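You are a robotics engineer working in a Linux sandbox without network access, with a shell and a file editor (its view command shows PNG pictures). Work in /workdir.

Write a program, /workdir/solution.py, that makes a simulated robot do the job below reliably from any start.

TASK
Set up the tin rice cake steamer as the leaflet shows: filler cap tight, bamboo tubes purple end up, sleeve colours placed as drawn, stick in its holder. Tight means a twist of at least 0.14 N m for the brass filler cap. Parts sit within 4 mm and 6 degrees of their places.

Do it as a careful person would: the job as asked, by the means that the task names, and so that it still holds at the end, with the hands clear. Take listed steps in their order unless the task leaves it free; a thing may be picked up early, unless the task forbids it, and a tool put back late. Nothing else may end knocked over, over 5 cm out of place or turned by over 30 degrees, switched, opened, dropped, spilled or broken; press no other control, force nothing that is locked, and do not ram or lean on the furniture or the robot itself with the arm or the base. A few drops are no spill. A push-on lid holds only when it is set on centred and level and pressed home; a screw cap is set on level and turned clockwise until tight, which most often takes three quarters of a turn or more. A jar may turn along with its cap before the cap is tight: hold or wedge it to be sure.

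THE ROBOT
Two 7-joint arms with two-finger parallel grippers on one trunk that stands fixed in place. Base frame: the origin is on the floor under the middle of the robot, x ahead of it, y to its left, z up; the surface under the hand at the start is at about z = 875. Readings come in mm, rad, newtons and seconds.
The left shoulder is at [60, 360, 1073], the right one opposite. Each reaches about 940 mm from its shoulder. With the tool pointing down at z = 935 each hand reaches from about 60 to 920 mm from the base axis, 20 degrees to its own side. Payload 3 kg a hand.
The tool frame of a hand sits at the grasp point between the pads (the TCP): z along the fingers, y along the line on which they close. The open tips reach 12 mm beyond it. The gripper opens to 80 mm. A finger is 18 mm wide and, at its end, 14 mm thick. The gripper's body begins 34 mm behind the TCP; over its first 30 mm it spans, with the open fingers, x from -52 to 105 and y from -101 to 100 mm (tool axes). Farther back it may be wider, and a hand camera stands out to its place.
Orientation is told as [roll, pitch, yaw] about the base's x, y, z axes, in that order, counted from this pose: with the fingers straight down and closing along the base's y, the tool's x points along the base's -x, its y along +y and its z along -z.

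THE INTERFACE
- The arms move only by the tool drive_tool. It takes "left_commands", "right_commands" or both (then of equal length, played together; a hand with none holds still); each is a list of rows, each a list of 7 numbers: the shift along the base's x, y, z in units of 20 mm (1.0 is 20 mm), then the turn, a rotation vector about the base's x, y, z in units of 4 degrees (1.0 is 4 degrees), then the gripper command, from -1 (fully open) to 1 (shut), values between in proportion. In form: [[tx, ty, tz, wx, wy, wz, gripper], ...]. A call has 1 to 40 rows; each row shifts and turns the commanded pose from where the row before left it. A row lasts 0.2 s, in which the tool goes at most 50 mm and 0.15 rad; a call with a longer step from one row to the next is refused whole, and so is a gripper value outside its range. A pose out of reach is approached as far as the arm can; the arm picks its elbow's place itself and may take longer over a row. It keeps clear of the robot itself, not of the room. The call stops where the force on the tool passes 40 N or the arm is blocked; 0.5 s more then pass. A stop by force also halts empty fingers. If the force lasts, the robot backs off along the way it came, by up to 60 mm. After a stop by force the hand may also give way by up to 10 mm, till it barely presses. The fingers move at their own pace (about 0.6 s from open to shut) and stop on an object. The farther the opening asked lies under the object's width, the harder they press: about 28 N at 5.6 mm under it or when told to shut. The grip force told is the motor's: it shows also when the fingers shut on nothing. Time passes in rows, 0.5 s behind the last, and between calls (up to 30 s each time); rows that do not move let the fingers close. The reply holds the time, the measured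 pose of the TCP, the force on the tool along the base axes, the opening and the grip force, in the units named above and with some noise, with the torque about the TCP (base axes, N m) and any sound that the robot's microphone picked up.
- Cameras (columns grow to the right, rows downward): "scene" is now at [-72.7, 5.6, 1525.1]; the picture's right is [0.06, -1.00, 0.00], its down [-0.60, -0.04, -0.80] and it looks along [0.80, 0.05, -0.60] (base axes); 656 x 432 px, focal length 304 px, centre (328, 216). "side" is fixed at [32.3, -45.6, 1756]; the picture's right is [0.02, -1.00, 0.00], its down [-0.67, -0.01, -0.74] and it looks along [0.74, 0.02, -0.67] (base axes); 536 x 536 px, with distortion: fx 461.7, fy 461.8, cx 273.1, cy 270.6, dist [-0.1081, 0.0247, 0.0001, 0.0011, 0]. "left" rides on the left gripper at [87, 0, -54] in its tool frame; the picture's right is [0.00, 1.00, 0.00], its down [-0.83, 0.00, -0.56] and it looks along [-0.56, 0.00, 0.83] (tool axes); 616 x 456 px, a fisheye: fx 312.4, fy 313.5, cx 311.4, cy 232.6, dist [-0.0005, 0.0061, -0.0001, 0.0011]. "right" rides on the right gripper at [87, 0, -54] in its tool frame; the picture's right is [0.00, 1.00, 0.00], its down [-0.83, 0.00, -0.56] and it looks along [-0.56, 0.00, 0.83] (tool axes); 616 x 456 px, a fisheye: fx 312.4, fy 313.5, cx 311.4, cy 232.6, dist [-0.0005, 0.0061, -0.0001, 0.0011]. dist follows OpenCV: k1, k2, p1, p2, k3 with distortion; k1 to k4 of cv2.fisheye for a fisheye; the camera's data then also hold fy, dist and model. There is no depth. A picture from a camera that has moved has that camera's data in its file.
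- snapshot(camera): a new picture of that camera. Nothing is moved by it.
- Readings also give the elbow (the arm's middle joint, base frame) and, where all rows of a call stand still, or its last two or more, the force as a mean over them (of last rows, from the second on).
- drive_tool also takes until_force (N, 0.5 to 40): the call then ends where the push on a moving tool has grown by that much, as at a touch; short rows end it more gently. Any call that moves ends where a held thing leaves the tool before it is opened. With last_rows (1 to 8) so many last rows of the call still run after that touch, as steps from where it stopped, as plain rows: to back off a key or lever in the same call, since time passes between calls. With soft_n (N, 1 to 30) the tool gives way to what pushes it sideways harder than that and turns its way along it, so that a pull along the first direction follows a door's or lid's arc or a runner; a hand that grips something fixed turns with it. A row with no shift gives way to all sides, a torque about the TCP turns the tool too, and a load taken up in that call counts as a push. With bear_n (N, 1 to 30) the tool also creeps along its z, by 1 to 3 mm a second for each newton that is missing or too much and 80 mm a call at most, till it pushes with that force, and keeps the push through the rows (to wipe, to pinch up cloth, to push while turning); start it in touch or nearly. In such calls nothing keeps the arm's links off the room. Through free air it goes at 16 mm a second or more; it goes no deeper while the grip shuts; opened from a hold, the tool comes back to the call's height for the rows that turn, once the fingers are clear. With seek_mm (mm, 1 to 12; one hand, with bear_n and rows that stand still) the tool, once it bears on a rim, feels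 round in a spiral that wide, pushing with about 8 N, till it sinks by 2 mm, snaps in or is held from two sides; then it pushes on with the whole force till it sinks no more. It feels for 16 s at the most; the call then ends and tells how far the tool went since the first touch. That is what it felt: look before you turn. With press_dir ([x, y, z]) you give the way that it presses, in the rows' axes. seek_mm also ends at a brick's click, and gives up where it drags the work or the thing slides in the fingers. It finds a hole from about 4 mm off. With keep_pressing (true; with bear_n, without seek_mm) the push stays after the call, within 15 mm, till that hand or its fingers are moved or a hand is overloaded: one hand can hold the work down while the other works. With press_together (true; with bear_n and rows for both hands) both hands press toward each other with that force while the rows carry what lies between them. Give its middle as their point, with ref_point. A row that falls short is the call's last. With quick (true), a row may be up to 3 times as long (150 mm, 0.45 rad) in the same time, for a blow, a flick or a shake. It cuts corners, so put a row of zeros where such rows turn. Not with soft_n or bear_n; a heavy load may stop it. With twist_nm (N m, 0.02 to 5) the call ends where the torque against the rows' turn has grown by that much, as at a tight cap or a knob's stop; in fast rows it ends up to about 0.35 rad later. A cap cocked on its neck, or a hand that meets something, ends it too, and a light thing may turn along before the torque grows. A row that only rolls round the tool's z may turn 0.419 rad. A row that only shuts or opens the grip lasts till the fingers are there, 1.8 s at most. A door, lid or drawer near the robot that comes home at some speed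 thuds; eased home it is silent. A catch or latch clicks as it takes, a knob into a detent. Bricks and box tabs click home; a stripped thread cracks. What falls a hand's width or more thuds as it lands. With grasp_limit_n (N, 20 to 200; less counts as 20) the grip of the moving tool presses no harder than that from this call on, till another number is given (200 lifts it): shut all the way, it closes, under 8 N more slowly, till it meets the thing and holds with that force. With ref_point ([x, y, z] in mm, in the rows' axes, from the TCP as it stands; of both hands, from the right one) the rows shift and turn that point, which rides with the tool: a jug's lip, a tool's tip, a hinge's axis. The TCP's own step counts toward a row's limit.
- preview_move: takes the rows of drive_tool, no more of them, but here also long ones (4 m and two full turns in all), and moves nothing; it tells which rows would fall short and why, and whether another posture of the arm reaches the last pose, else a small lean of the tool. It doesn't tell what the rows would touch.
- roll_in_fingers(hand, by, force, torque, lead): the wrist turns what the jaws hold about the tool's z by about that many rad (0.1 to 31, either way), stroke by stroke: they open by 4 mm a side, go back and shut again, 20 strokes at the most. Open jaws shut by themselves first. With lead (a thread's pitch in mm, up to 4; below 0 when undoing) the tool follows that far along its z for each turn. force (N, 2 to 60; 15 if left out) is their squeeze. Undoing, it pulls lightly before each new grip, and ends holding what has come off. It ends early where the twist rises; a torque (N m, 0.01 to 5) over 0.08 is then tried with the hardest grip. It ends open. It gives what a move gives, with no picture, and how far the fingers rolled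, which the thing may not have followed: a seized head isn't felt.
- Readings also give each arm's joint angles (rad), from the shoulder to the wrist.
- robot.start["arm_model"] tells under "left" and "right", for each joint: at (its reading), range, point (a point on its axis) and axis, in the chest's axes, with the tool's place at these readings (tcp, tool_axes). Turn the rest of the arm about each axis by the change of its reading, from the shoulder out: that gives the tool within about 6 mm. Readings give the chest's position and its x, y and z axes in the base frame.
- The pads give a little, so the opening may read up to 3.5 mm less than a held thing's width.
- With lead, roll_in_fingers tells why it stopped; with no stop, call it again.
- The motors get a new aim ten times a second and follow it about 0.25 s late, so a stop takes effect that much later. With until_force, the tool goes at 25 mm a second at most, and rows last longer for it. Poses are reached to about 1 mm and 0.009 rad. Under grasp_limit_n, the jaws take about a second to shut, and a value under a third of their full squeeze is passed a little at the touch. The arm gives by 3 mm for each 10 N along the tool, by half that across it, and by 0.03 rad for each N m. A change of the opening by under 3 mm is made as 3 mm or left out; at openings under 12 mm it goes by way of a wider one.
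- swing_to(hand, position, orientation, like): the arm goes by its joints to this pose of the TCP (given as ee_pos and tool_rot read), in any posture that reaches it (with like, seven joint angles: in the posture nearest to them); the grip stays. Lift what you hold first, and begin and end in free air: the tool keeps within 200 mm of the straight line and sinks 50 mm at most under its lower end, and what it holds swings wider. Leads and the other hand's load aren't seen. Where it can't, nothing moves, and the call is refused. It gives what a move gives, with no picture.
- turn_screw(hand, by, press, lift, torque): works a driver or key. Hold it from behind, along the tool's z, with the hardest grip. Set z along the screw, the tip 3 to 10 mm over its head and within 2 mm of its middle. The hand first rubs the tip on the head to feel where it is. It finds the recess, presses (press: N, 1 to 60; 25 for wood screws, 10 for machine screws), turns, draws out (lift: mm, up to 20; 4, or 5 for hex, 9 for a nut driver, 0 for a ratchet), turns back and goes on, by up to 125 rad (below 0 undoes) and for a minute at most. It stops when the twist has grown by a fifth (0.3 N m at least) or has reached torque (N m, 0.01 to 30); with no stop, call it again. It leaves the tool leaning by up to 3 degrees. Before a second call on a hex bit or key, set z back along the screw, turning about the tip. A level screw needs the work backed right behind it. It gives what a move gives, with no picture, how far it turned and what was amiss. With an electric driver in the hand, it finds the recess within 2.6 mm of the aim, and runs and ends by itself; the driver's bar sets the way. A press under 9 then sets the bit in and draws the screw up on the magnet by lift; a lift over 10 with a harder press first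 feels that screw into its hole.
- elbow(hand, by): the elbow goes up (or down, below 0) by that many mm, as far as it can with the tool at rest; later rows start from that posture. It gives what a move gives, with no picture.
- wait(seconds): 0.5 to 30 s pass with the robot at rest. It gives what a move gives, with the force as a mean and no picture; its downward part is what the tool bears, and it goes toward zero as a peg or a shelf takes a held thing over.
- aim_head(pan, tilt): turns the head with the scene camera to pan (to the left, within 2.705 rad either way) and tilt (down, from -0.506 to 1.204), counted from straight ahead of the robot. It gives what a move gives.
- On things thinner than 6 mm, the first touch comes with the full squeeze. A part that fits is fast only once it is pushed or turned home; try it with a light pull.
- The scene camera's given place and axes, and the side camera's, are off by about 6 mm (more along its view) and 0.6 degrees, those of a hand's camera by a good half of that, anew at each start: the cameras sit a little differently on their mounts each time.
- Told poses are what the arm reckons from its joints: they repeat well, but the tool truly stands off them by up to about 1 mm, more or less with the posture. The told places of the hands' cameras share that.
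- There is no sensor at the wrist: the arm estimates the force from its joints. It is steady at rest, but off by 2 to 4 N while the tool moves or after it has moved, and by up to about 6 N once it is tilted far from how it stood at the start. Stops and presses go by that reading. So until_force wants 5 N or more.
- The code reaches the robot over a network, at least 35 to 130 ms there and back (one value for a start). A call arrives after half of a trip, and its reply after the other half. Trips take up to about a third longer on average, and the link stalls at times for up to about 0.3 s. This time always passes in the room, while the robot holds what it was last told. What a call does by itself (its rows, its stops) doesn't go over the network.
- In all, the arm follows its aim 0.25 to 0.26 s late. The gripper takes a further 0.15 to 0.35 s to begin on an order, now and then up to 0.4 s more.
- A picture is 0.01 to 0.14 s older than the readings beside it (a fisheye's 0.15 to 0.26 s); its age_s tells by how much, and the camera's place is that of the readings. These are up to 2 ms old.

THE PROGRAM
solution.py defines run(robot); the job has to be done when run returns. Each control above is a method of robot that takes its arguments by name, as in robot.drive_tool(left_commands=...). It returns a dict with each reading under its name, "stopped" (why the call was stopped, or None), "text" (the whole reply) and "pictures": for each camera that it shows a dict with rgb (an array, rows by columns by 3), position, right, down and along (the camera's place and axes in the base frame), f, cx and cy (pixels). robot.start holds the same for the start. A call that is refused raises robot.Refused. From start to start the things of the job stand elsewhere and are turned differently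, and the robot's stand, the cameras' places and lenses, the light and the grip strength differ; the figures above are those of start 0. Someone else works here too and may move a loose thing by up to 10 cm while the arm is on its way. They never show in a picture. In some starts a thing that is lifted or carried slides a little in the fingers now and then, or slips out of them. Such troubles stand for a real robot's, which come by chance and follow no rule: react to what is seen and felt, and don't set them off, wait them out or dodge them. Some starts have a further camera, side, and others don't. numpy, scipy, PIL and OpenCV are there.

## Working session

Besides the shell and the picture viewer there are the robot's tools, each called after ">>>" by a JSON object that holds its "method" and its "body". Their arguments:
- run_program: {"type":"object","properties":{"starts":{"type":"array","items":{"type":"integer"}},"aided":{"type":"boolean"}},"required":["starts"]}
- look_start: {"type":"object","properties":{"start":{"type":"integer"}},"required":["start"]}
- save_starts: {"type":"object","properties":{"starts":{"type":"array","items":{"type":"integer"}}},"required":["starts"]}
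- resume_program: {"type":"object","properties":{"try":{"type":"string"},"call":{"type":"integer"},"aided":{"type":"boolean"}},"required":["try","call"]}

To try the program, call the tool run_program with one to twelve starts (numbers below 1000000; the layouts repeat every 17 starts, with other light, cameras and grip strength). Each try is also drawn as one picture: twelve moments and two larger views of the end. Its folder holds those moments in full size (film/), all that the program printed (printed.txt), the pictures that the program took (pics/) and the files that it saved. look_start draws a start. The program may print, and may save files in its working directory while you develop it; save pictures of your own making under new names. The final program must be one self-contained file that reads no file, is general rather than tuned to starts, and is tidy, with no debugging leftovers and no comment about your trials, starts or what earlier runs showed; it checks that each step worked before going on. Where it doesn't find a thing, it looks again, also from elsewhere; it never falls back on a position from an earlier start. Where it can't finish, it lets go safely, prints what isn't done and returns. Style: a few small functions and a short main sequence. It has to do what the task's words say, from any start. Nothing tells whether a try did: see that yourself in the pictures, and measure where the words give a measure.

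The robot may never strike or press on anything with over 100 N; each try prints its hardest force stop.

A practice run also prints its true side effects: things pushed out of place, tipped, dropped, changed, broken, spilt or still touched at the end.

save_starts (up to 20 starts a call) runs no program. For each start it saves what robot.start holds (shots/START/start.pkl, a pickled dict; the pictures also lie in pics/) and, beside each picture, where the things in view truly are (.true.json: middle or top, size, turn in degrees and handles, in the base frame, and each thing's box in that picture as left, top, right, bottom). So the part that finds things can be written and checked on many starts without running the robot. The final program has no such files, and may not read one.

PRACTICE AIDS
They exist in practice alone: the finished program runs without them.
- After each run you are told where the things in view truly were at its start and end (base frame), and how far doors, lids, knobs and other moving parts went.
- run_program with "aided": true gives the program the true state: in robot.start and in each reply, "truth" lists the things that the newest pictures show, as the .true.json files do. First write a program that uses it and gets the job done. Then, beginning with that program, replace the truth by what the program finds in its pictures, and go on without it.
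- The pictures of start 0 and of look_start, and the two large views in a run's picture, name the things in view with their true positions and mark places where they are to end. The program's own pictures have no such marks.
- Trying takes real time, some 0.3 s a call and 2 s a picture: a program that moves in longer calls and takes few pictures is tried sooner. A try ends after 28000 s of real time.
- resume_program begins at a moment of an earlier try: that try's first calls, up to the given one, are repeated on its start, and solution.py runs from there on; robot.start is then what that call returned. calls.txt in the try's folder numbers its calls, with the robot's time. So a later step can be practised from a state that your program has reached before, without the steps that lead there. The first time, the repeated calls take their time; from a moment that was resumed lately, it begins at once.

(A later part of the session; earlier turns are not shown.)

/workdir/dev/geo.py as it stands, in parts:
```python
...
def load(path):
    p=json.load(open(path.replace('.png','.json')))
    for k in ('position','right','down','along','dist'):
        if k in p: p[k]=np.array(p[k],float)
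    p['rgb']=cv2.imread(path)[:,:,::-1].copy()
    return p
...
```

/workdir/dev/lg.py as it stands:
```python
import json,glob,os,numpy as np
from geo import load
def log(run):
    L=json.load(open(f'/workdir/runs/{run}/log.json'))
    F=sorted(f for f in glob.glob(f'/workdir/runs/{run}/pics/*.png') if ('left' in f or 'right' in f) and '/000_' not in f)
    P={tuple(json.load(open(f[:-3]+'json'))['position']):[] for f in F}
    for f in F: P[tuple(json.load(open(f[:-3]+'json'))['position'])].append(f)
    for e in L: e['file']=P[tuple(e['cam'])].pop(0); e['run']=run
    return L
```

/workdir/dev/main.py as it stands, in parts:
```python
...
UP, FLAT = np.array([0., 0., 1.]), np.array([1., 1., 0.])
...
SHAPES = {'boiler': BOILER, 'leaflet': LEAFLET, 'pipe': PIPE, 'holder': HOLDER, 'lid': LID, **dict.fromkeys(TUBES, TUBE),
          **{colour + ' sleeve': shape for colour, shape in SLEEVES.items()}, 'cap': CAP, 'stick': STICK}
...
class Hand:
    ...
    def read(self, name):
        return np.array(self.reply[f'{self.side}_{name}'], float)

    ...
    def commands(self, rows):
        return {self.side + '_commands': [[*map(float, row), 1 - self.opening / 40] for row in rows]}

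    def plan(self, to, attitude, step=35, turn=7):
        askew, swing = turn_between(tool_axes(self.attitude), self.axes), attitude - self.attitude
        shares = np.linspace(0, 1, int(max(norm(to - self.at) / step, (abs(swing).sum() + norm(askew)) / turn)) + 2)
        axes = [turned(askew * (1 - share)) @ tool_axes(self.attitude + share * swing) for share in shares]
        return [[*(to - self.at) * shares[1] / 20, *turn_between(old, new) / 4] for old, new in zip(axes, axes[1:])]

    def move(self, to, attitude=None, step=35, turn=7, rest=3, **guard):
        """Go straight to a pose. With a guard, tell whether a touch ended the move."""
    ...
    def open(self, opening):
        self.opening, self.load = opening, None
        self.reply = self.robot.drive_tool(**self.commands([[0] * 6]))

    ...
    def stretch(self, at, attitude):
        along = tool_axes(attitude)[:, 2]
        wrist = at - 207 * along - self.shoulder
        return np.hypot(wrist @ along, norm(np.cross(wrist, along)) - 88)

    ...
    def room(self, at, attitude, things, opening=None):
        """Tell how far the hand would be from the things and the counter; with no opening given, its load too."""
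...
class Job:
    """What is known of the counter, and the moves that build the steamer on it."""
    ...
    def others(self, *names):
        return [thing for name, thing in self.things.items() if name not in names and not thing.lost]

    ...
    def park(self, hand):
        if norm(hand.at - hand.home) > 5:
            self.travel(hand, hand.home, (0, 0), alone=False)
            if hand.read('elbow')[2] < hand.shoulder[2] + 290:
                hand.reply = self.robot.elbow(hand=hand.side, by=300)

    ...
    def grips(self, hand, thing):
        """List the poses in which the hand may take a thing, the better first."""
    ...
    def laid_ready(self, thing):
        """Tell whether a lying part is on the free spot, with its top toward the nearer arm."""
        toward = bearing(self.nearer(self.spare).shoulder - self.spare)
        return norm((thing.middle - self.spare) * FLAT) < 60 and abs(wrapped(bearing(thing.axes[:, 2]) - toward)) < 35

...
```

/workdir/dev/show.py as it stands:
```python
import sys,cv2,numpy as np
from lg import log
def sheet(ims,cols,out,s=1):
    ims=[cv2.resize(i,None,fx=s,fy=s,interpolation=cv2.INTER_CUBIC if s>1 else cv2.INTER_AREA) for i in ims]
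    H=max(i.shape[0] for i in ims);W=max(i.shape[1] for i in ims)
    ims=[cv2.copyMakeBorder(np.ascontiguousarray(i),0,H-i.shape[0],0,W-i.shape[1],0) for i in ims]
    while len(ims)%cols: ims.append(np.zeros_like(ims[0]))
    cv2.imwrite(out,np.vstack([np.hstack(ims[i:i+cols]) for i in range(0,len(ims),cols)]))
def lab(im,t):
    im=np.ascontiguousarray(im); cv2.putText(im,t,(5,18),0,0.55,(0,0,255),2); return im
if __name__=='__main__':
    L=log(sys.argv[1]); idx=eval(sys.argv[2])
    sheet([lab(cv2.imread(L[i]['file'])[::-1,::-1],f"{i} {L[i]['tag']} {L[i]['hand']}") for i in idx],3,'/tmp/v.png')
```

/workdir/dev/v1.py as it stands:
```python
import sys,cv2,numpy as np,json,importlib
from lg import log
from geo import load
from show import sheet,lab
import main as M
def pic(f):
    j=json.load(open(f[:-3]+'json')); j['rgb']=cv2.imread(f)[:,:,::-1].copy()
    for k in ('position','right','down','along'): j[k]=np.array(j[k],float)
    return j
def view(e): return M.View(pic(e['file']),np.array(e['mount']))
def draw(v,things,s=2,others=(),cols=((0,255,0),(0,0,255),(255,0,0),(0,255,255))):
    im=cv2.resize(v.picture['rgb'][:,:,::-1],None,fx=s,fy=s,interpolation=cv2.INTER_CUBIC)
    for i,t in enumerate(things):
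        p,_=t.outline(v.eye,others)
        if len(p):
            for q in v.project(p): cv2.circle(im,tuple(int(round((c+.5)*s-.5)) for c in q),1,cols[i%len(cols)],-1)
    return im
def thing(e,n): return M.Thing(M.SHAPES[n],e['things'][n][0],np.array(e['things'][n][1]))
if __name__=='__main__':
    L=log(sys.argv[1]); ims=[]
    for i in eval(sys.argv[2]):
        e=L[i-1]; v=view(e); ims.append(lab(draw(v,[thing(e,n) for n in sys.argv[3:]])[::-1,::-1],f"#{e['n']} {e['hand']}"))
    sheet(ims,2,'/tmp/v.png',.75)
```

>>> {"method": "run_program", "body": {"starts": [7,13,3,12], "aided": true}}

```text
start 7: the program ran to its end; ended at 679 s after 404 calls; force stops 0; side effects: none; picture: runs/029_start7/film.png
truly, at the start (base frame, mm): tin steamer boiler middle [686.0, 253.0, 935.0], turned -96.0 degrees; tin nozzle lid middle [683.0, -9.0, 898.0], turned -57.0 degrees; bamboo tube middle [733.0, -161.0, 956.0], turned -92.0 degrees; cloth grip sleeve middle [629.0, -194.0, 916.0], turned -92.0 degrees; bamboo tube middle [732.0, -217.0, 956.0], turned -92.0 degrees; cloth grip sleeve middle [627.0, -258.0, 916.0], turned -92.0 degrees; bamboo tube middle [730.0, -273.0, 956.0], turned -92.0 degrees; cloth grip sleeve middle [631.0, -130.0, 916.0], turned -92.0 degrees; push stick middle [727.0, -319.0, 969.0], turned -92.0 degrees; brass filler cap middle [629.0, -312.0, 897.0], turned -92.0 degrees; steamer parts tray middle [679.0, -126.0, 892.0], turned -92.0 degrees
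truly, at the end (base frame, mm): tin steamer boiler middle [686.0, 253.0, 935.0], turned -96.0 degrees; tin nozzle lid middle [687.0, 252.0, 990.0], turned -96.0 degrees; bamboo tube middle [733.0, -161.0, 956.0], turned -92.0 degrees; cloth grip sleeve middle [629.0, -194.0, 916.0], turned -92.0 degrees; bamboo tube middle [732.0, -217.0, 956.0], turned -92.0 degrees; cloth grip sleeve middle [627.0, -258.0, 916.0], turned -92.0 degrees; bamboo tube middle [730.0, -273.0, 956.0], turned -92.0 degrees; cloth grip sleeve middle [631.0, -130.0, 916.0], turned -92.0 degrees; push stick middle [728.0, -319.0, 968.0], turned -92.0 degrees; brass filler cap middle [682.0, 1.0, 897.0], turned 148.0 degrees; steamer leaflet middle [676.0, 608.0, 1008.0], turned -87.0 degrees; steamer parts tray middle [679.0, -126.0, 892.0], turned -92.0 degrees
truly, parts that move: bowl cabinet left drawer slides from 0 (shut) to 328 (open) mm: 0 at the start, 0 to 0 on the way, 0 at the end; bowl cabinet right drawer slides from 0 (shut) to 328 (open) mm: 0 at the start, 0 to 0 on the way, 0 at the end
['put on the cap: there is no room for the right hand', 'put on the cap: the right arm did not get through', 'While lifting the hand: the right arm did not get through', 'put on the cap: there is no room for the right hand', 'put on the cap: there is no room for the right hand', 'Not done: put on the cap, and all that follows it.'] POSTURE right [1.073, -0.562, -0.869, 2.035, -0.417, 1.499, 0.318]

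start 13: the program ran to its end; ended at 644 s after 379 calls; force stops 0; side effects: none; picture: runs/029_start13/film.png
truly, at the start (base frame, mm): tin steamer boiler middle [659.0, 211.0, 935.0], turned -91.0 degrees; tin nozzle lid middle [681.0, -65.0, 898.0], turned -52.0 degrees; bamboo tube middle [744.0, -212.0, 956.0], turned -87.0 degrees; cloth grip sleeve middle [643.0, -254.0, 916.0], turned -87.0 degrees; bamboo tube middle [747.0, -268.0, 956.0], turned -87.0 degrees; cloth grip sleeve middle [646.0, -318.0, 916.0], turned -87.0 degrees; bamboo tube middle [750.0, -324.0, 956.0], turned -87.0 degrees; cloth grip sleeve middle [639.0, -190.0, 916.0], turned -87.0 degrees; push stick middle [751.0, -371.0, 969.0], turned -87.0 degrees; brass filler cap middle [652.0, -372.0, 897.0], turned -87.0 degrees; steamer parts tray middle [687.0, -182.0, 892.0], turned -87.0 degrees
truly, at the end (base frame, mm): tin steamer boiler middle [659.0, 211.0, 935.0], turned -91.0 degrees; tin nozzle lid middle [639.0, 76.0, 949.0], turned -81.0 degrees; bamboo tube middle [744.0, -212.0, 956.0], turned -87.0 degrees; cloth grip sleeve middle [643.0, -254.0, 916.0], turned -87.0 degrees; bamboo tube middle [747.0, -268.0, 956.0], turned -87.0 degrees; cloth grip sleeve middle [646.0, -318.0, 916.0], turned -87.0 degrees; bamboo tube middle [750.0, -324.0, 956.0], turned -87.0 degrees; cloth grip sleeve middle [639.0, -190.0, 916.0], turned -87.0 degrees; push stick middle [752.0, -370.0, 968.0], turned -87.0 degrees; brass filler cap middle [652.0, -372.0, 897.0], turned -87.0 degrees; steamer leaflet middle [690.0, 550.0, 1008.0], turned -90.0 degrees; steamer parts tray middle [687.0, -182.0, 892.0], turned -87.0 degrees
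truly, parts that move: bowl cabinet left drawer slides from 0 (shut) to 328 (open) mm: 0 at the start, 0 to 0 on the way, 0 at the end; bowl cabinet right drawer slides from 0 (shut) to 328 (open) mm: 0 at the start, 0 to 0 on the way, 0 at the end
['put on the lid: cannot find the lid', 'put on the lid: cannot find the lid', 'put on the lid: cannot find the lid', 'put on the lid: cannot find the lid', 'put on the lid: cannot find the lid', 'Not done: put on the lid, and all that follows it.'] Not done: put on the lid, and all that follows it.

start 3: the program ran to its end; ended at 543 s after 248 calls; force stops 0; side effects: none; picture: runs/029_start3/film.png
truly, at the start (base frame, mm): tin steamer boiler middle [738.0, 192.0, 935.0], turned -85.0 degrees; tin nozzle lid middle [740.0, -62.0, 898.0], turned -55.0 degrees; bamboo tube middle [795.0, -213.0, 956.0], turned -90.0 degrees; cloth grip sleeve middle [692.0, -249.0, 916.0], turned -90.0 degrees; bamboo tube middle [795.0, -269.0, 956.0], turned -90.0 degrees; cloth grip sleeve middle [692.0, -313.0, 916.0], turned -90.0 degrees; bamboo tube middle [795.0, -325.0, 956.0], turned -90.0 degrees; cloth grip sleeve middle [692.0, -185.0, 916.0], turned -90.0 degrees; push stick middle [793.0, -372.0, 969.0], turned -90.0 degrees; brass filler cap middle [695.0, -367.0, 897.0], turned -90.0 degrees; steamer parts tray middle [740.0, -180.0, 892.0], turned -90.0 degrees; drinking glass middle [910.0, -235.0, 918.0], turned 180.0 degrees
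truly, at the end (base frame, mm): tin steamer boiler middle [738.0, 192.0, 935.0], turned -85.0 degrees; tin nozzle lid middle [739.0, 191.0, 990.0], turned -84.0 degrees; bamboo tube middle [794.0, -213.0, 956.0], turned -89.0 degrees; cloth grip sleeve middle [692.0, -249.0, 916.0], turned -90.0 degrees; bamboo tube middle [795.0, -269.0, 956.0], turned -90.0 degrees; cloth grip sleeve middle [692.0, -313.0, 916.0], turned -90.0 degrees; bamboo tube middle [795.0, -325.0, 956.0], turned -90.0 degrees; cloth grip sleeve middle [690.0, -186.0, 916.0], turned -88.0 degrees; push stick middle [795.0, -371.0, 968.0], turned -90.0 degrees; brass filler cap middle [720.0, -105.0, 897.0], turned -121.0 degrees; steamer leaflet middle [744.0, 567.0, 1008.0], turned -92.0 degrees; steamer parts tray middle [740.0, -180.0, 892.0], turned -90.0 degrees
truly, parts that move: bowl cabinet left drawer slides from 0 (shut) to 328 (open) mm: 0 at the start, 0 to 0 on the way, 0 at the end; baking cabinet right drawer slides from 0 (shut) to 328 (open) mm: 0 at the start, 0 to 0 on the way, 0 at the end; ice crusher lid turns from 0 (shut) to 110 (open) degrees: -0 at the start, -0 to -0 on the way, -0 at the end; bowl cabinet right drawer slides from 0 (shut) to 328 (open) mm: 0 at the start, 0 to 0 on the way, 0 at the end
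['put on the cap: there is no room for the right hand', 'put on the cap: there is no room for the right hand', 'put on the cap: there is no room for the right hand', 'put on the cap: there is no room for the right hand', 'put on the cap: there is no room for the right hand', 'Not done: put on the cap, and all that follows it.'] POSTURE right [2.239, 0.442, -2.442, 2.047, 0.278, 1.443, -0.281]

start 12: the program ran to its end; ended at 630 s after 276 calls; force stops 0; side effects: none; picture: runs/029_start12/film.png
truly, at the start (base frame, mm): tin steamer boiler middle [665.0, 245.0, 935.0], turned -90.0 degrees; tin nozzle lid middle [690.0, -12.0, 898.0], turned -55.0 degrees; bamboo tube middle [745.0, -163.0, 956.0], turned -90.0 degrees; cloth grip sleeve middle [642.0, -199.0, 916.0], turned -90.0 degrees; bamboo tube middle [745.0, -219.0, 956.0], turned -90.0 degrees; cloth grip sleeve middle [642.0, -263.0, 916.0], turned -90.0 degrees; bamboo tube middle [745.0, -275.0, 956.0], turned -90.0 degrees; cloth grip sleeve middle [642.0, -135.0, 916.0], turned -90.0 degrees; push stick middle [743.0, -321.0, 969.0], turned -90.0 degrees; brass filler cap middle [645.0, -317.0, 897.0], turned -90.0 degrees; ice block middle [861.0, 188.0, 896.0], turned -180.0 degrees; ice block middle [885.0, 140.0, 896.0], turned -180.0 degrees; steamer parts tray middle [690.0, -130.0, 892.0], turned -90.0 degrees; ice tub middle [885.0, 165.0, 890.0], turned -180.0 degrees; ice block middle [909.0, 188.0, 896.0], turned -180.0 degrees; melamine bowl middle [885.0, 325.0, 903.0], turned -180.0 degrees
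truly, at the end (base frame, mm): tin steamer boiler middle [664.0, 244.0, 935.0], turned -90.0 degrees; tin nozzle lid middle [664.0, 243.0, 990.0], turned -91.0 degrees; bamboo tube middle [745.0, -163.0, 956.0], turned -90.0 degrees; cloth grip sleeve middle [642.0, -199.0, 916.0], turned -90.0 degrees; bamboo tube middle [745.0, -219.0, 956.0], turned -90.0 degrees; cloth grip sleeve middle [642.0, -263.0, 916.0], turned -90.0 degrees; bamboo tube middle [745.0, -275.0, 956.0], turned -90.0 degrees; cloth grip sleeve middle [642.0, -135.0, 916.0], turned -90.0 degrees; push stick middle [745.0, -321.0, 968.0], turned -90.0 degrees; brass filler cap middle [650.0, 58.0, 897.0], turned -115.0 degrees; steamer leaflet middle [695.0, 628.0, 1008.0], turned -90.0 degrees; steamer parts tray middle [690.0, -130.0, 892.0], turned -90.0 degrees
truly, parts that move: bowl cabinet left drawer slides from 0 (shut) to 328 (open) mm: 0 at the start, 0 to 0 on the way, 0 at the end; bowl cabinet right drawer slides from 0 (shut) to 328 (open) mm: 0 at the start, 0 to 0 on the way, 0 at the end
['put on the cap: there is no room for the left hand', 'put on the cap: there is no room for the left hand', 'put on the cap: there is no room for the left hand', 'put on the cap: there is no room for the left hand', 'put on the cap: there is no room for the left hand', 'Not done: put on the cap, and all that follows it.'] POSTURE left [-2.244, 0.469, 2.384, 2.04, -0.319, 1.457, 0.232]
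```

```bash
cd /workdir; for s in 7 3 12; do echo == $s; sed -n '/TIPPED/,$p' runs/029_start$s/out.txt | grep -v "by refresh\|by inspect" | head -22 | cut -c1-190; done; echo == 13; sed -n '/STEP put on the lid/,$p' runs/029_start13/out.txt | grep -v "by refresh" | head -20 | cut -c1-190
```

```text
== 7
== 3
  TIPPED cap [ 719.8 -105.8  881. ] [([720.0, -105.0, 897.0], 91)]
put on the cap: dropped on purpose
   SHORT right clear_hands [ 721.2 -106.   981.3] to [ 720.6 -105.4  984.3] [-35.5 -40.9] F [-0.1  1.4  1.1] w 79.9  [0.145, 1.127, 0.178, 0.564, 0.396, 1.915, 0.925]
   SHORT right travel [ 719.2 -106.8 1003.8] to [ 721.2 -106.  1011.3] [-35.4 -40.8] F [ 0.  -0.1  2.4] w 79.9  [0.129, 1.147, 0.25, 0.483, 0.346, 1.967, 0.965]
  MISHAP park: the right arm did not get through
put on the cap: the right arm did not get through
   SHORT right clear_hands [ 718.  -106.8 1011.3] to [ 719.2 -106.8 1053.8] [-35.6 -40.9] F [-0.2  1.4  1.7] w 79.9  [0.101, 1.136, 0.339, 0.499, 0.276, 1.965, 0.986]
While lifting the hand: the right arm did not get through
   SEE cap #28 right r300 0.47 by search [ 720.1 -105.2  881. ] d tilt 0.0 ERR [ 0.1 -0.2 -0. ] tt 91 1.4s
   SEE cap #28 right r200 0.57 by search [708.8 -95.2 895.2] d tilt 90.1 ERR [ 1.8  0.5 -1.9] tt 91 34.8s
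   SEE cap #30 right r14 0.60 by tell_ends [709.2 -96.1 895.6] d[ 0.3 -0.9  0.5] tilt 90.0 ERR [ 2.2 -0.4 -1.4] tt 91 0.0s
  MISHAP choose: there is no room for the right hand
put on the cap: there is no room for the right hand
   POSTURE left [-0.862, -0.426, 0.67, 2.047, 0.264, 1.435, -0.271]
   POSTURE left [-0.862, -0.426, 0.67, 2.047, 0.264, 1.435, -0.271]
   POSTURE left [-0.862, -0.426, 0.67, 2.047, 0.264, 1.435, -0.271]
   SEE cap #34 right r300 0.40 LOW by search [ 720.  -106.8  881.2] d tilt 0.0 ERR [ 0.  -1.8  0.2] tt 91 1.6s
   SEE cap #34 right r200 0.58 by search [708.9 -95.2 895.5] d tilt 89.9 ERR [ 1.9  0.5 -1.4] tt 91 33.1s
   POSTURE left [-0.862, -0.426, 0.67, 2.047, 0.264, 1.435, -0.271]
   SEE cap #36 right r14 0.64 by tell_ends [708.5 -95.8 896. ] d[-0.3 -0.5  0.5] tilt 89.9 ERR [ 1.5 -0.2 -1. ] tt 91 0.0s
   POSTURE left [-0.862, -0.426, 0.67, 2.047, 0.264, 1.435, -0.271]
  MISHAP choose: there is no room for the right hand
== 12
  TIPPED cap [647.6  55.  881. ] [([650.0, 58.0, 897.0], 91)]
put on the cap: dropped on purpose
   SHORT left travel [ 519.1  381.3 1210.3] to [ 520.  380. 1210.] [-0.1  0.5] F [ 0.4 -0.6  0.4] w 79.9  [-0.578, -0.365, 0.442, 2.058, 0.166, 1.41, -0.188]
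   SEE cap #30 left r300 0.42 by search [648.2  57.1 881.1] d tilt 0.0 ERR [-1.8 -0.9  0.1] tt 91 1.5s
   SEE cap #30 left r200 0.57 by search [664.3  49.8 894.9] d tilt 90.2 ERR [ 0.3 -0.4 -2.1] tt 91 33.3s
   SEE cap #32 left r14 0.64 by tell_ends [664.1  48.7 895.5] d[-0.2 -1.1  0.6] tilt 90.1 ERR [ 0.2 -1.4 -1.5] tt 91 0.0s
  MISHAP choose: there is no room for the left hand
put on the cap: there is no room for the left hand
   SHORT right travel [ 631.3 -187.1 1197.4] to [ 630.  -187.8 1198.4] [-0.  -0.1] F [-1.1 -1.9  0.4] w 79.9  [0.031, 0.115, 0.279, 1.606, -0.024, 1.426, 0.312]
   SEE cap #36 left r300 0.41 LOW by search [648.3  57.3 881.2] d tilt 0.0 ERR [-1.7 -0.7  0.2] tt 91 1.8s
   SEE cap #36 left r200 0.53 by search [635.9  65.4 894.5] d tilt 89.8 ERR [-0.2 -0.5 -2.4] tt 91 31.5s
   SEE cap #38 left r14 0.67 by tell_ends [636.   64.7 895.2] d[ 0.  -0.7  0.6] tilt 89.8 ERR [-0.2 -1.3 -1.8] tt 91 0.0s
  MISHAP choose: there is no room for the left hand
put on the cap: there is no room for the left hand
   POSTURE left [-0.747, -0.394, 0.581, 2.049, 0.216, 1.429, -0.23]
   SEE cap #42 left r14 0.68 by tell_ends [635.5  65.2 895.9] d[-0.5  0.6  0.7] tilt 89.8 ERR [-0.7 -0.8 -1. ] tt 91 0.0s
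  MISHAP choose: there is no room for the left hand
put on the cap: there is no room for the left hand
   POSTURE left [-0.726, -0.393, 0.565, 2.054, 0.209, 1.424, -0.222]
   SEE cap #46 left r300 0.38 LOW by search [647.1  55.1 881.1] d tilt 0.0 ERR [-2.9 -2.9  0.1] tt 91 1.3s
   SEE cap #46 left r200 0.53 by search [664.2  49.5 894.7] d tilt 90.0 ERR [ 0.2 -0.8 -2.3] tt 91 27.9s
   SEE cap #48 left r14 0.64 by tell_ends [664.1  48.5 895.5] d[-0.1 -0.9  0.8] tilt 89.9 ERR [ 0.2 -1.5 -1.5] tt 91 0.0s
== 13
STEP put on the lid 93.6 cpu 37
   SEE boiler #14 left r14 0.77 by measure_boiler [658.8 211.7 875. ] d[ 2.   4.4 -0. ] tilt 0.0 ERR [-0.2  0.7 -0. ] tt 0 dyaw -0.3 0.3s
   CHOOSE left [641.4 -94.6 907. ] [-52.2  10. ] room 18.6 stretch 622
   SEE lid #17 left r14 0.75 by pick [680.6 -63.8 881.4] d[-0.4  0.2  0.4] tilt 0.3 ERR [-0.5  1.2  0.4] tt 0 dyaw -0.2 0.2s
   LOAD lid #18 left 0.47 tcp in thing [  0.2 -50.4  26.2] tilt 0.5 w 38.9 ERR [-0.3  1.6  1.1] tt 0 dyaw -0.5
   CHOOSE left [608.4 212.4 999. ] [-90.9  10.4] room 37.1 stretch 499
   STOP left travel [ 571.6  163.3 1030.7] to [ 558.4  213.2 1035. ] [-84.5  10.4] F [ 0.1 -0.4 -0.2] w 0.0 stopped in row 9 (left hand): the held thing  
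put on the lid: it slipped out of the fingers
   SEE boiler #19 left r14 0.75 by measure_boiler [659.1 211.6 874.9] d[ 0.2 -0.1 -0.1] tilt 0.0 ERR [ 0.1  0.6 -0.1] tt 0 dyaw -0.2 0.3s
   SEE rim #22 left r300 0.44 by search [888.2 115.9 881.2] d tilt 0.1  1.6s
   SEE lid #22 left r3 0.20 LOW by search [885.  121.5 880.6] d[-3.2  5.6 -0.6] tilt 0.3 ERR [246.   45.6 -51.4] tt 57 dyaw -140.5 1.2s
   SEE rim #24 left r300 0.40 LOW by search [879.  110.5 881.2] d tilt 0.1  1.2s
   SEE rim #26 left r300 0.47 by search [877.7  89.2 880.3] d tilt 0.1  1.4s
   SEE lid #26 left r3 0.30 LOW by search [885.4  92.1 880.8] d[7.7 2.9 0.4] tilt 0.4 ERR [246.5  16.1 -51.2] tt 57 dyaw -2.4 0.8s
   SHORT left travel [ 546.   138.5 1208.7] to [ 546.   136.8 1207.7] [59.7  0.2] F [ 0.5  0.9 -0.2] w 79.6  [-0.283, -0.115, 0.67, 1.819, 0.068, 1.415, 1.415]
   SEE rim #28 left r300 0.46 by search [885.7 117.6 880.9] d tilt 0.1  1.5s
   SEE lid #28 left r3 0.21 LOW by search [886.  119.5 881.1] d[0.3 1.9 0.2] tilt 0.2 ERR [247.1  43.5 -50.9] tt 57 dyaw -131.8 1.1s
   SEE rim #30 left r300 0.45 by search [878.5  88.1 880.5] d tilt 0.2  1.4s
   SEE lid #30 left r3 0.28 LOW by search [884.   89.8 880.4] d[ 5.5  1.6 -0. ] tilt 0.4 ERR [245.1  13.7 -51.6] tt 57 dyaw -4.6 0.8s
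put on the lid: cannot find the lid
```

```bash
cd /workdir; tail -3 runs/029_start12/calls.txt | cut -c1-150; grep -n "preview" runs/029_start12/calls.txt | sed -n 5,12p | cut -c1-200; tail -12 runs/029_start7/out.txt | cut -c1-200; grep -n "STEP put on the cap" -A16 runs/029_start7/out.txt | grep -v refresh | cut -c1-200; dev/py -c "
from v1 import *
from main import *
np.set_printoptions(precision=1,suppress=True)
L=log('029_start12'); e=L[33]
th={n:thing(e,n) for n in e['things'] if n in SHAPES}
class R: start={'chest position':[0,0,1073.1],'left_ee_pos':e['tcp'],'left_tool_rot':[0,0,0],'right_ee_pos':e['tcp'],'right_tool_rot':[0,0,0],'left_width':80}
j=Job(R()); j.things=th; j.spare=np.array([690,-12,881.])
print(th['cap'].at,th['cap'].axes, j.laid_ready(th['cap']))
for at,att in j.grips(j.left,th['cap']): print(at,att,j.left.room(at,att,j.others('cap'),45),j.left.stretch(at,att))
"
```

```text
274 625.7 s drive_tool
275 626.5 s drive_tool
276 630.0 s drive_tool
   SEE sleeve #71 right r8 0.69 by refresh [ 632.  -130.8  879. ] d[0.8 4.2 0. ] tilt 0.2 ERR [ 1.  -0.7 -2. ] tt 0 0.0s
   SEE cap #71 right r8 0.63 by refresh [675.4 -13.4 895.4] d[0.6 0.9 0. ] tilt 87.5 ERR [ 1.3 -0.2 -0.8] tt 91 0.0s
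   SEE stick #71 right r8 0.72 by refresh [ 738.5 -329.2  879.1] d[13.8 -5.7  0. ] tilt 4.6 ERR [ 5.3 -5.6 -1.7] tt 0 0.2s
   SEE cap #72 right r14 0.57 by tell_ends [674.7 -12.8 895.4] d[-0.1  1.6 -0. ] tilt 87.4 ERR [ 0.5  0.5 -0.8] tt 91 0.0s
   CHOOSE right [689.6   9.6 897.6] [56.3  0. ] room 10.6 stretch 649
   SEE cap #73 right r14 0.59 by pick [673.6 -13.3 896.1] d[-1.1 -0.5  0.7] tilt 87.5 ERR [-0.2 -0.3 -0.2] tt 91 0.0s
   LOAD cap #74 right 0.71 tcp in thing [-0.9  1.2 27.6] tilt 87.8 w 31.0 ERR [ 0.5 -1.4  1. ] tt 91
  MISHAP choose: there is no room for the right hand
put on the cap: there is no room for the right hand
   STOP right put_down [688.9  10.3 898.4] to [688.5   9.9 880.1] [54.9  0.2] F [-0.6 -0.6  0.3] w 31.0 stopped in row 13 (right hand): the force on  
Not done: put on the cap, and all that follows it.
   POSTURE right [1.073, -0.562, -0.869, 2.035, -0.417, 1.499, 0.318]
40:STEP put on the cap 146.5 cpu 40
41-   POSTURE left [-0.691, -0.377, 0.541, 2.046, 0.19, 1.426, -0.213]
50-   POSTURE left [-0.691, -0.377, 0.541, 2.046, 0.19, 1.426, -0.213]
51-   CHOOSE right [ 626.8 -315.9  907.5] [64.5 24. ] room 12.6 stretch 450
52-   POSTURE left [-0.691, -0.377, 0.541, 2.046, 0.19, 1.426, -0.213]
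53-   SEE cap #23 right r14 0.57 by pick [ 629.1 -314.1  881.2] d[2.3 1.9 0.7] tilt 0.1 ERR [ 0.1 -2.1  0.2] tt 0 0.0s
54-   LOAD cap #24 right 0.64 tcp in thing [ 0.2  0.  27.2] tilt 0.1 w 30.6 ERR [ 0.1 -2.4  0.1] tt 0
55-   POSTURE left [-0.691, -0.377, 0.541, 2.046, 0.19, 1.426, -0.213]
56-   SHORT right fetch [702.3  26.4 948.7] to [704.5  27.  948.2] [ 81.  -20.8] F [ 0.3  0.4 -0.8] w 30.6  [0.637, 1.182, -0.072, 0.48, -0.199, 1.731, -0.82]
[636.3  64.5 895.5] [[ 0.   0.5  0.9]
 [-0.   0.9 -0.5]
 [-1.   0.   0. ]] False
[659.8  51.2 896.5] (np.float64(-29.47769892836193), 0) -14.491377902291957 587.3974555379934
[659.8  51.2 896.5] (np.float64(-209.47769892836197), 0) -14.491377902291847 587.3974555379934
[659.8  51.2 896.5] (np.float64(-29.47769892836193), 15) -25.285444302131168 536.0714194193306
[659.8  51.2 896.5] (np.float64(-209.47769892836197), 15) -4.6202409883953734 644.7936544161461
[659.8  51.2 896.5] (np.float64(-29.47769892836193), -15) -4.620240988395469 644.7936544161461
[659.8  51.2 896.5] (np.float64(-209.47769892836197), -15) -25.285444302131168 536.0714194193306
```

```bash
cd /workdir; tail -32 runs/029_start7/calls.txt | tr '\n' ';' | cut -c1-1200; dev/py -c "
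import pickle
s=pickle.load(open('shots/0/start.pkl','rb'))
for h in ('left','right'): print([j['range'] for j in s['arm_model'][h]['joints']] if 'joints' in s['arm_model'][h] else s['arm_model'][h])
" | cut -c1-900
```

```text
373 637.9 s drive_tool;374 638.0 s snapshot;375 640.8 s drive_tool;376 643.2 s drive_tool;377 644.4 s drive_tool;378 644.4 s snapshot;379 648.5 s drive_tool;380 649.2 s drive_tool;381 649.3 s snapshot;382 649.6 s preview_move;383 650.8 s drive_tool;384 652.6 s drive_tool;385 652.7 s snapshot;386 654.2 s drive_tool;387 656.8 s drive_tool;388 657.8 s drive_tool;389 659.8 s drive_tool;390 659.9 s snapshot;391 660.1 s preview_move;392 660.2 s preview_move;393 660.3 s preview_move;394 660.4 s preview_move;395 660.5 s preview_move;396 662.6 s wait;397 663.4 s drive_tool;398 664.8 s drive_tool;399 667.9 s drive_tool;400 668.9 s drive_tool;401 670.7 s drive_tool;402 671.7 s drive_tool;403 674.9 s drive_tool;404 678.9 s drive_tool;
{'at': [0.15202, 0.05812, 0.08988, 1.57935, -0.00576, 1.50343, 0.2426], 'range': [[-2.86234, 2.86234], [-1.72788, 1.72788], [-2.86234, 2.86234], [0.10472, 3.03687], [-2.86234, 2.86234], [-0.57596, 3.12414], [-3.64774, 2.07694]], 'point': [[60.0, 360.0, 0.0], [60.0, 360.0, 0.0], [78.1, 357.2, 315.5], [158.1, 337.5, 310.7], [535.5, 244.7, 367.5], [535.5, 244.7, 367.5], [621.0, 223.7, 260.6]], 'axis': [[0.0, 0.0, -1.0], [0.1514, 0.9885, 0.0], [-0.0573, 0.0088, -0.9983], [0.2394, 0.9709, -0.0052], [-0.9687, 0.2392, 0.0663], [0.2398, 0.9708, 0.0006], [-0.0011, -0.0003, 1.0]], 'slides': [False, False, False, False, False, False, False], 'tcp': [621.1, 223.7, 160.6], 'tool_axes': [[-1.0, -0.0005, -0.0011], [-0.0005, 1.0, 0.0003], [0.0011, 0.0003, -1.0]]}
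{'at': [0.00314, -0.111, -0.01082, 1.84586, -0.0014, 1.40691, -0.00785], 'range': [[-2.86234, 2.86234], [-1.72788, 1.72788], [-2.86234, 2.86234], [0.10472, 3.03687], [-2.86234, 2.86234], [-0.57596, 3.12414], [-3.64774, 2.07694]], 'point': [[60.0, -360.0, 0.0], [60.0, -360.0, 0.0], [25.0, -360.1, 314.1], [107.0, -360.7, 323.2], [499.3, -363.7, 341.9], [499.3, -363.7, 341.9], [587.3, -364.4, 234.9]], 'axis': [[0.0, 0.0, 1.0], [-0.0032, 1.0, 0.0], [-0.1108, -0.0004, 0.9938], [0.0075, 1.0, 0.0012], [0.9866, -0.0072, -0.1633], [0.0073, 1.0, -0.0003], [-0.0001, -0.0003, -1.0]], 'slides': [False, False, False, False, False, False, False], 'tcp': [587.3, -364.4, 134.9], 'tool_axes': [[-1.0, -0.0006, 0.0001], [-0.0006, 1.0, -0.0003], [-0.0001, -0.0003, -1.0]]}
```

```bash
cd /workdir; cat > /tmp/el.py <<'E'


def run(robot):
    job = Job(robot); h = job.right
    np.set_printoptions(precision=1, suppress=True)
    print(h.at, h.attitude, h.reply['right_joint angles'])
    for att in ((-150, 0), (-120, 0), (-90, 0), (-150, 15), (-150, -15), (150, 0)):
        high = np.array([673., 0, 948]); low = high - 50 * UP
        rows = h.plan(high, np.array(att, float), 80, 15) + [[*(low - high) / 20, 0, 0, 0]]
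        print(att, robot.preview_move(**h.commands(rows))['text'][:330])
    h.opening = 0
    h.move(h.at, (-150, 0)); print(h.read('ee_pos'), h.attitude, h.reply['right_joint angles'])
    job.park(job.left)
    h.move(h.at + 200 * UP); h.move(h.home, (0, 0)); print(h.reply['right_joint angles'])
    h.reply = robot.swing_to(hand='right', position=list(h.home), orientation=[0, 0, 0], like=list(robot.start['arm_model']['right']['at']) if 'arm_model' in robot.start else [0, -.3, 0, 2, 0, 1.4, 0])
    print(h.reply['right_joint angles'], h.read('ee_pos'), h.reply['clock'])
E
cat dev/main.py /tmp/el.py > solution.py
```

```text
(no output)
```

>>> {"method": "resume_program", "body": {"try": "029_start7", "call": 389, "aided": true}}

```text
start 7: the program crashed; ended at 667 s after 8 calls; force stops 0; side effects: bumbong cap is still touched; picture: runs/030_start7/film.png
truly, at the start (base frame, mm): tin steamer boiler middle [686.0, 253.0, 935.0], turned -96.0 degrees; tin nozzle lid middle [683.0, -9.0, 898.0], turned -57.0 degrees; bamboo tube middle [733.0, -161.0, 956.0], turned -92.0 degrees; cloth grip sleeve middle [629.0, -194.0, 916.0], turned -92.0 degrees; bamboo tube middle [732.0, -217.0, 956.0], turned -92.0 degrees; cloth grip sleeve middle [627.0, -258.0, 916.0], turned -92.0 degrees; bamboo tube middle [730.0, -273.0, 956.0], turned -92.0 degrees; cloth grip sleeve middle [631.0, -130.0, 916.0], turned -92.0 degrees; push stick middle [727.0, -319.0, 969.0], turned -92.0 degrees; brass filler cap middle [629.0, -312.0, 897.0], turned -92.0 degrees; steamer parts tray middle [679.0, -126.0, 892.0], turned -92.0 degrees
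truly, at the end (base frame, mm): tin steamer boiler middle [686.0, 253.0, 935.0], turned -96.0 degrees; tin nozzle lid middle [687.0, 252.0, 990.0], turned -96.0 degrees; bamboo tube middle [733.0, -161.0, 956.0], turned -92.0 degrees; cloth grip sleeve middle [629.0, -194.0, 916.0], turned -92.0 degrees; bamboo tube middle [732.0, -217.0, 956.0], turned -92.0 degrees; cloth grip sleeve middle [627.0, -258.0, 916.0], turned -92.0 degrees; bamboo tube middle [730.0, -273.0, 956.0], turned -92.0 degrees; cloth grip sleeve middle [631.0, -130.0, 916.0], turned -92.0 degrees; push stick middle [728.0, -319.0, 968.0], turned -92.0 degrees; brass filler cap middle [694.0, 19.0, 970.0], turned -25.0 degrees; steamer parts tray middle [679.0, -126.0, 892.0], turned -92.0 degrees; garlic clove middle [890.0, -10.0, 882.0], turned -90.0 degrees; garlic clove middle [890.0, -50.0, 882.0], turned -50.0 degrees; garlic clove middle [890.0, -90.0, 882.0], turned -10.0 degrees; ice block middle [885.0, 140.0, 896.0], turned -180.0 degrees; ice block middle [861.0, 188.0, 896.0], turned -180.0 degrees
truly, parts that move: bowl cabinet left drawer slides from 0 (shut) to 328 (open) mm: 0 at the start, 0 to 0 on the way, 0 at the end; bowl cabinet right drawer slides from 0 (shut) to 328 (open) mm: 0 at the start, 0 to 0 on the way, 0 at the end
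[689.4   9.1 942.8] [54.9  0.2] [1.023, 0.82, -0.698, 1.365, 0.541, 1.145, -0.696]
(-150, 0) right hand would fall short: row 13, 14, 15 (row 13: joint 7 at its end (1 is at the shoulder); short by 1.0 mm and 0.262 rad; another posture of the arm reaches the last pose)
(-120, 0) every row is in reach
(-90, 0) every row is in reach
(-150, 15) right hand would fall short: row 13, 14, 15, 16 (row 13: joint 7 at its end (1 is at the shoulder); short by 1.0 mm and 0.14 rad; another posture of the arm reaches the last pose)
(-150, -15) right hand would fall short: row 14, 15, 16 (row 14: joint 7 at its end (1 is at the shoulder); short by 1.0 mm and 0.175 rad; another posture of the arm reaches the last pose)
(150, 0) every row is in reach
[689.6   9.3 943.1] [-150.    0.] [1.311, 1.447, -1.606, 1.293, 1.461, 1.641, 2.068]
Traceback (most recent call last):
  File "solution.py", line 941, in run
    h.move(h.at + 200 * UP); h.move(h.home, (0, 0)); print(h.reply['right_joint angles'])
    ~~~~~~^^^^^^^^^^^^^^^^^
  File "solution.py", line 403, in move
    raise Mishap(f'the {self.side} arm did not get through')
<run_path>.Mishap: the right arm did not get through
```

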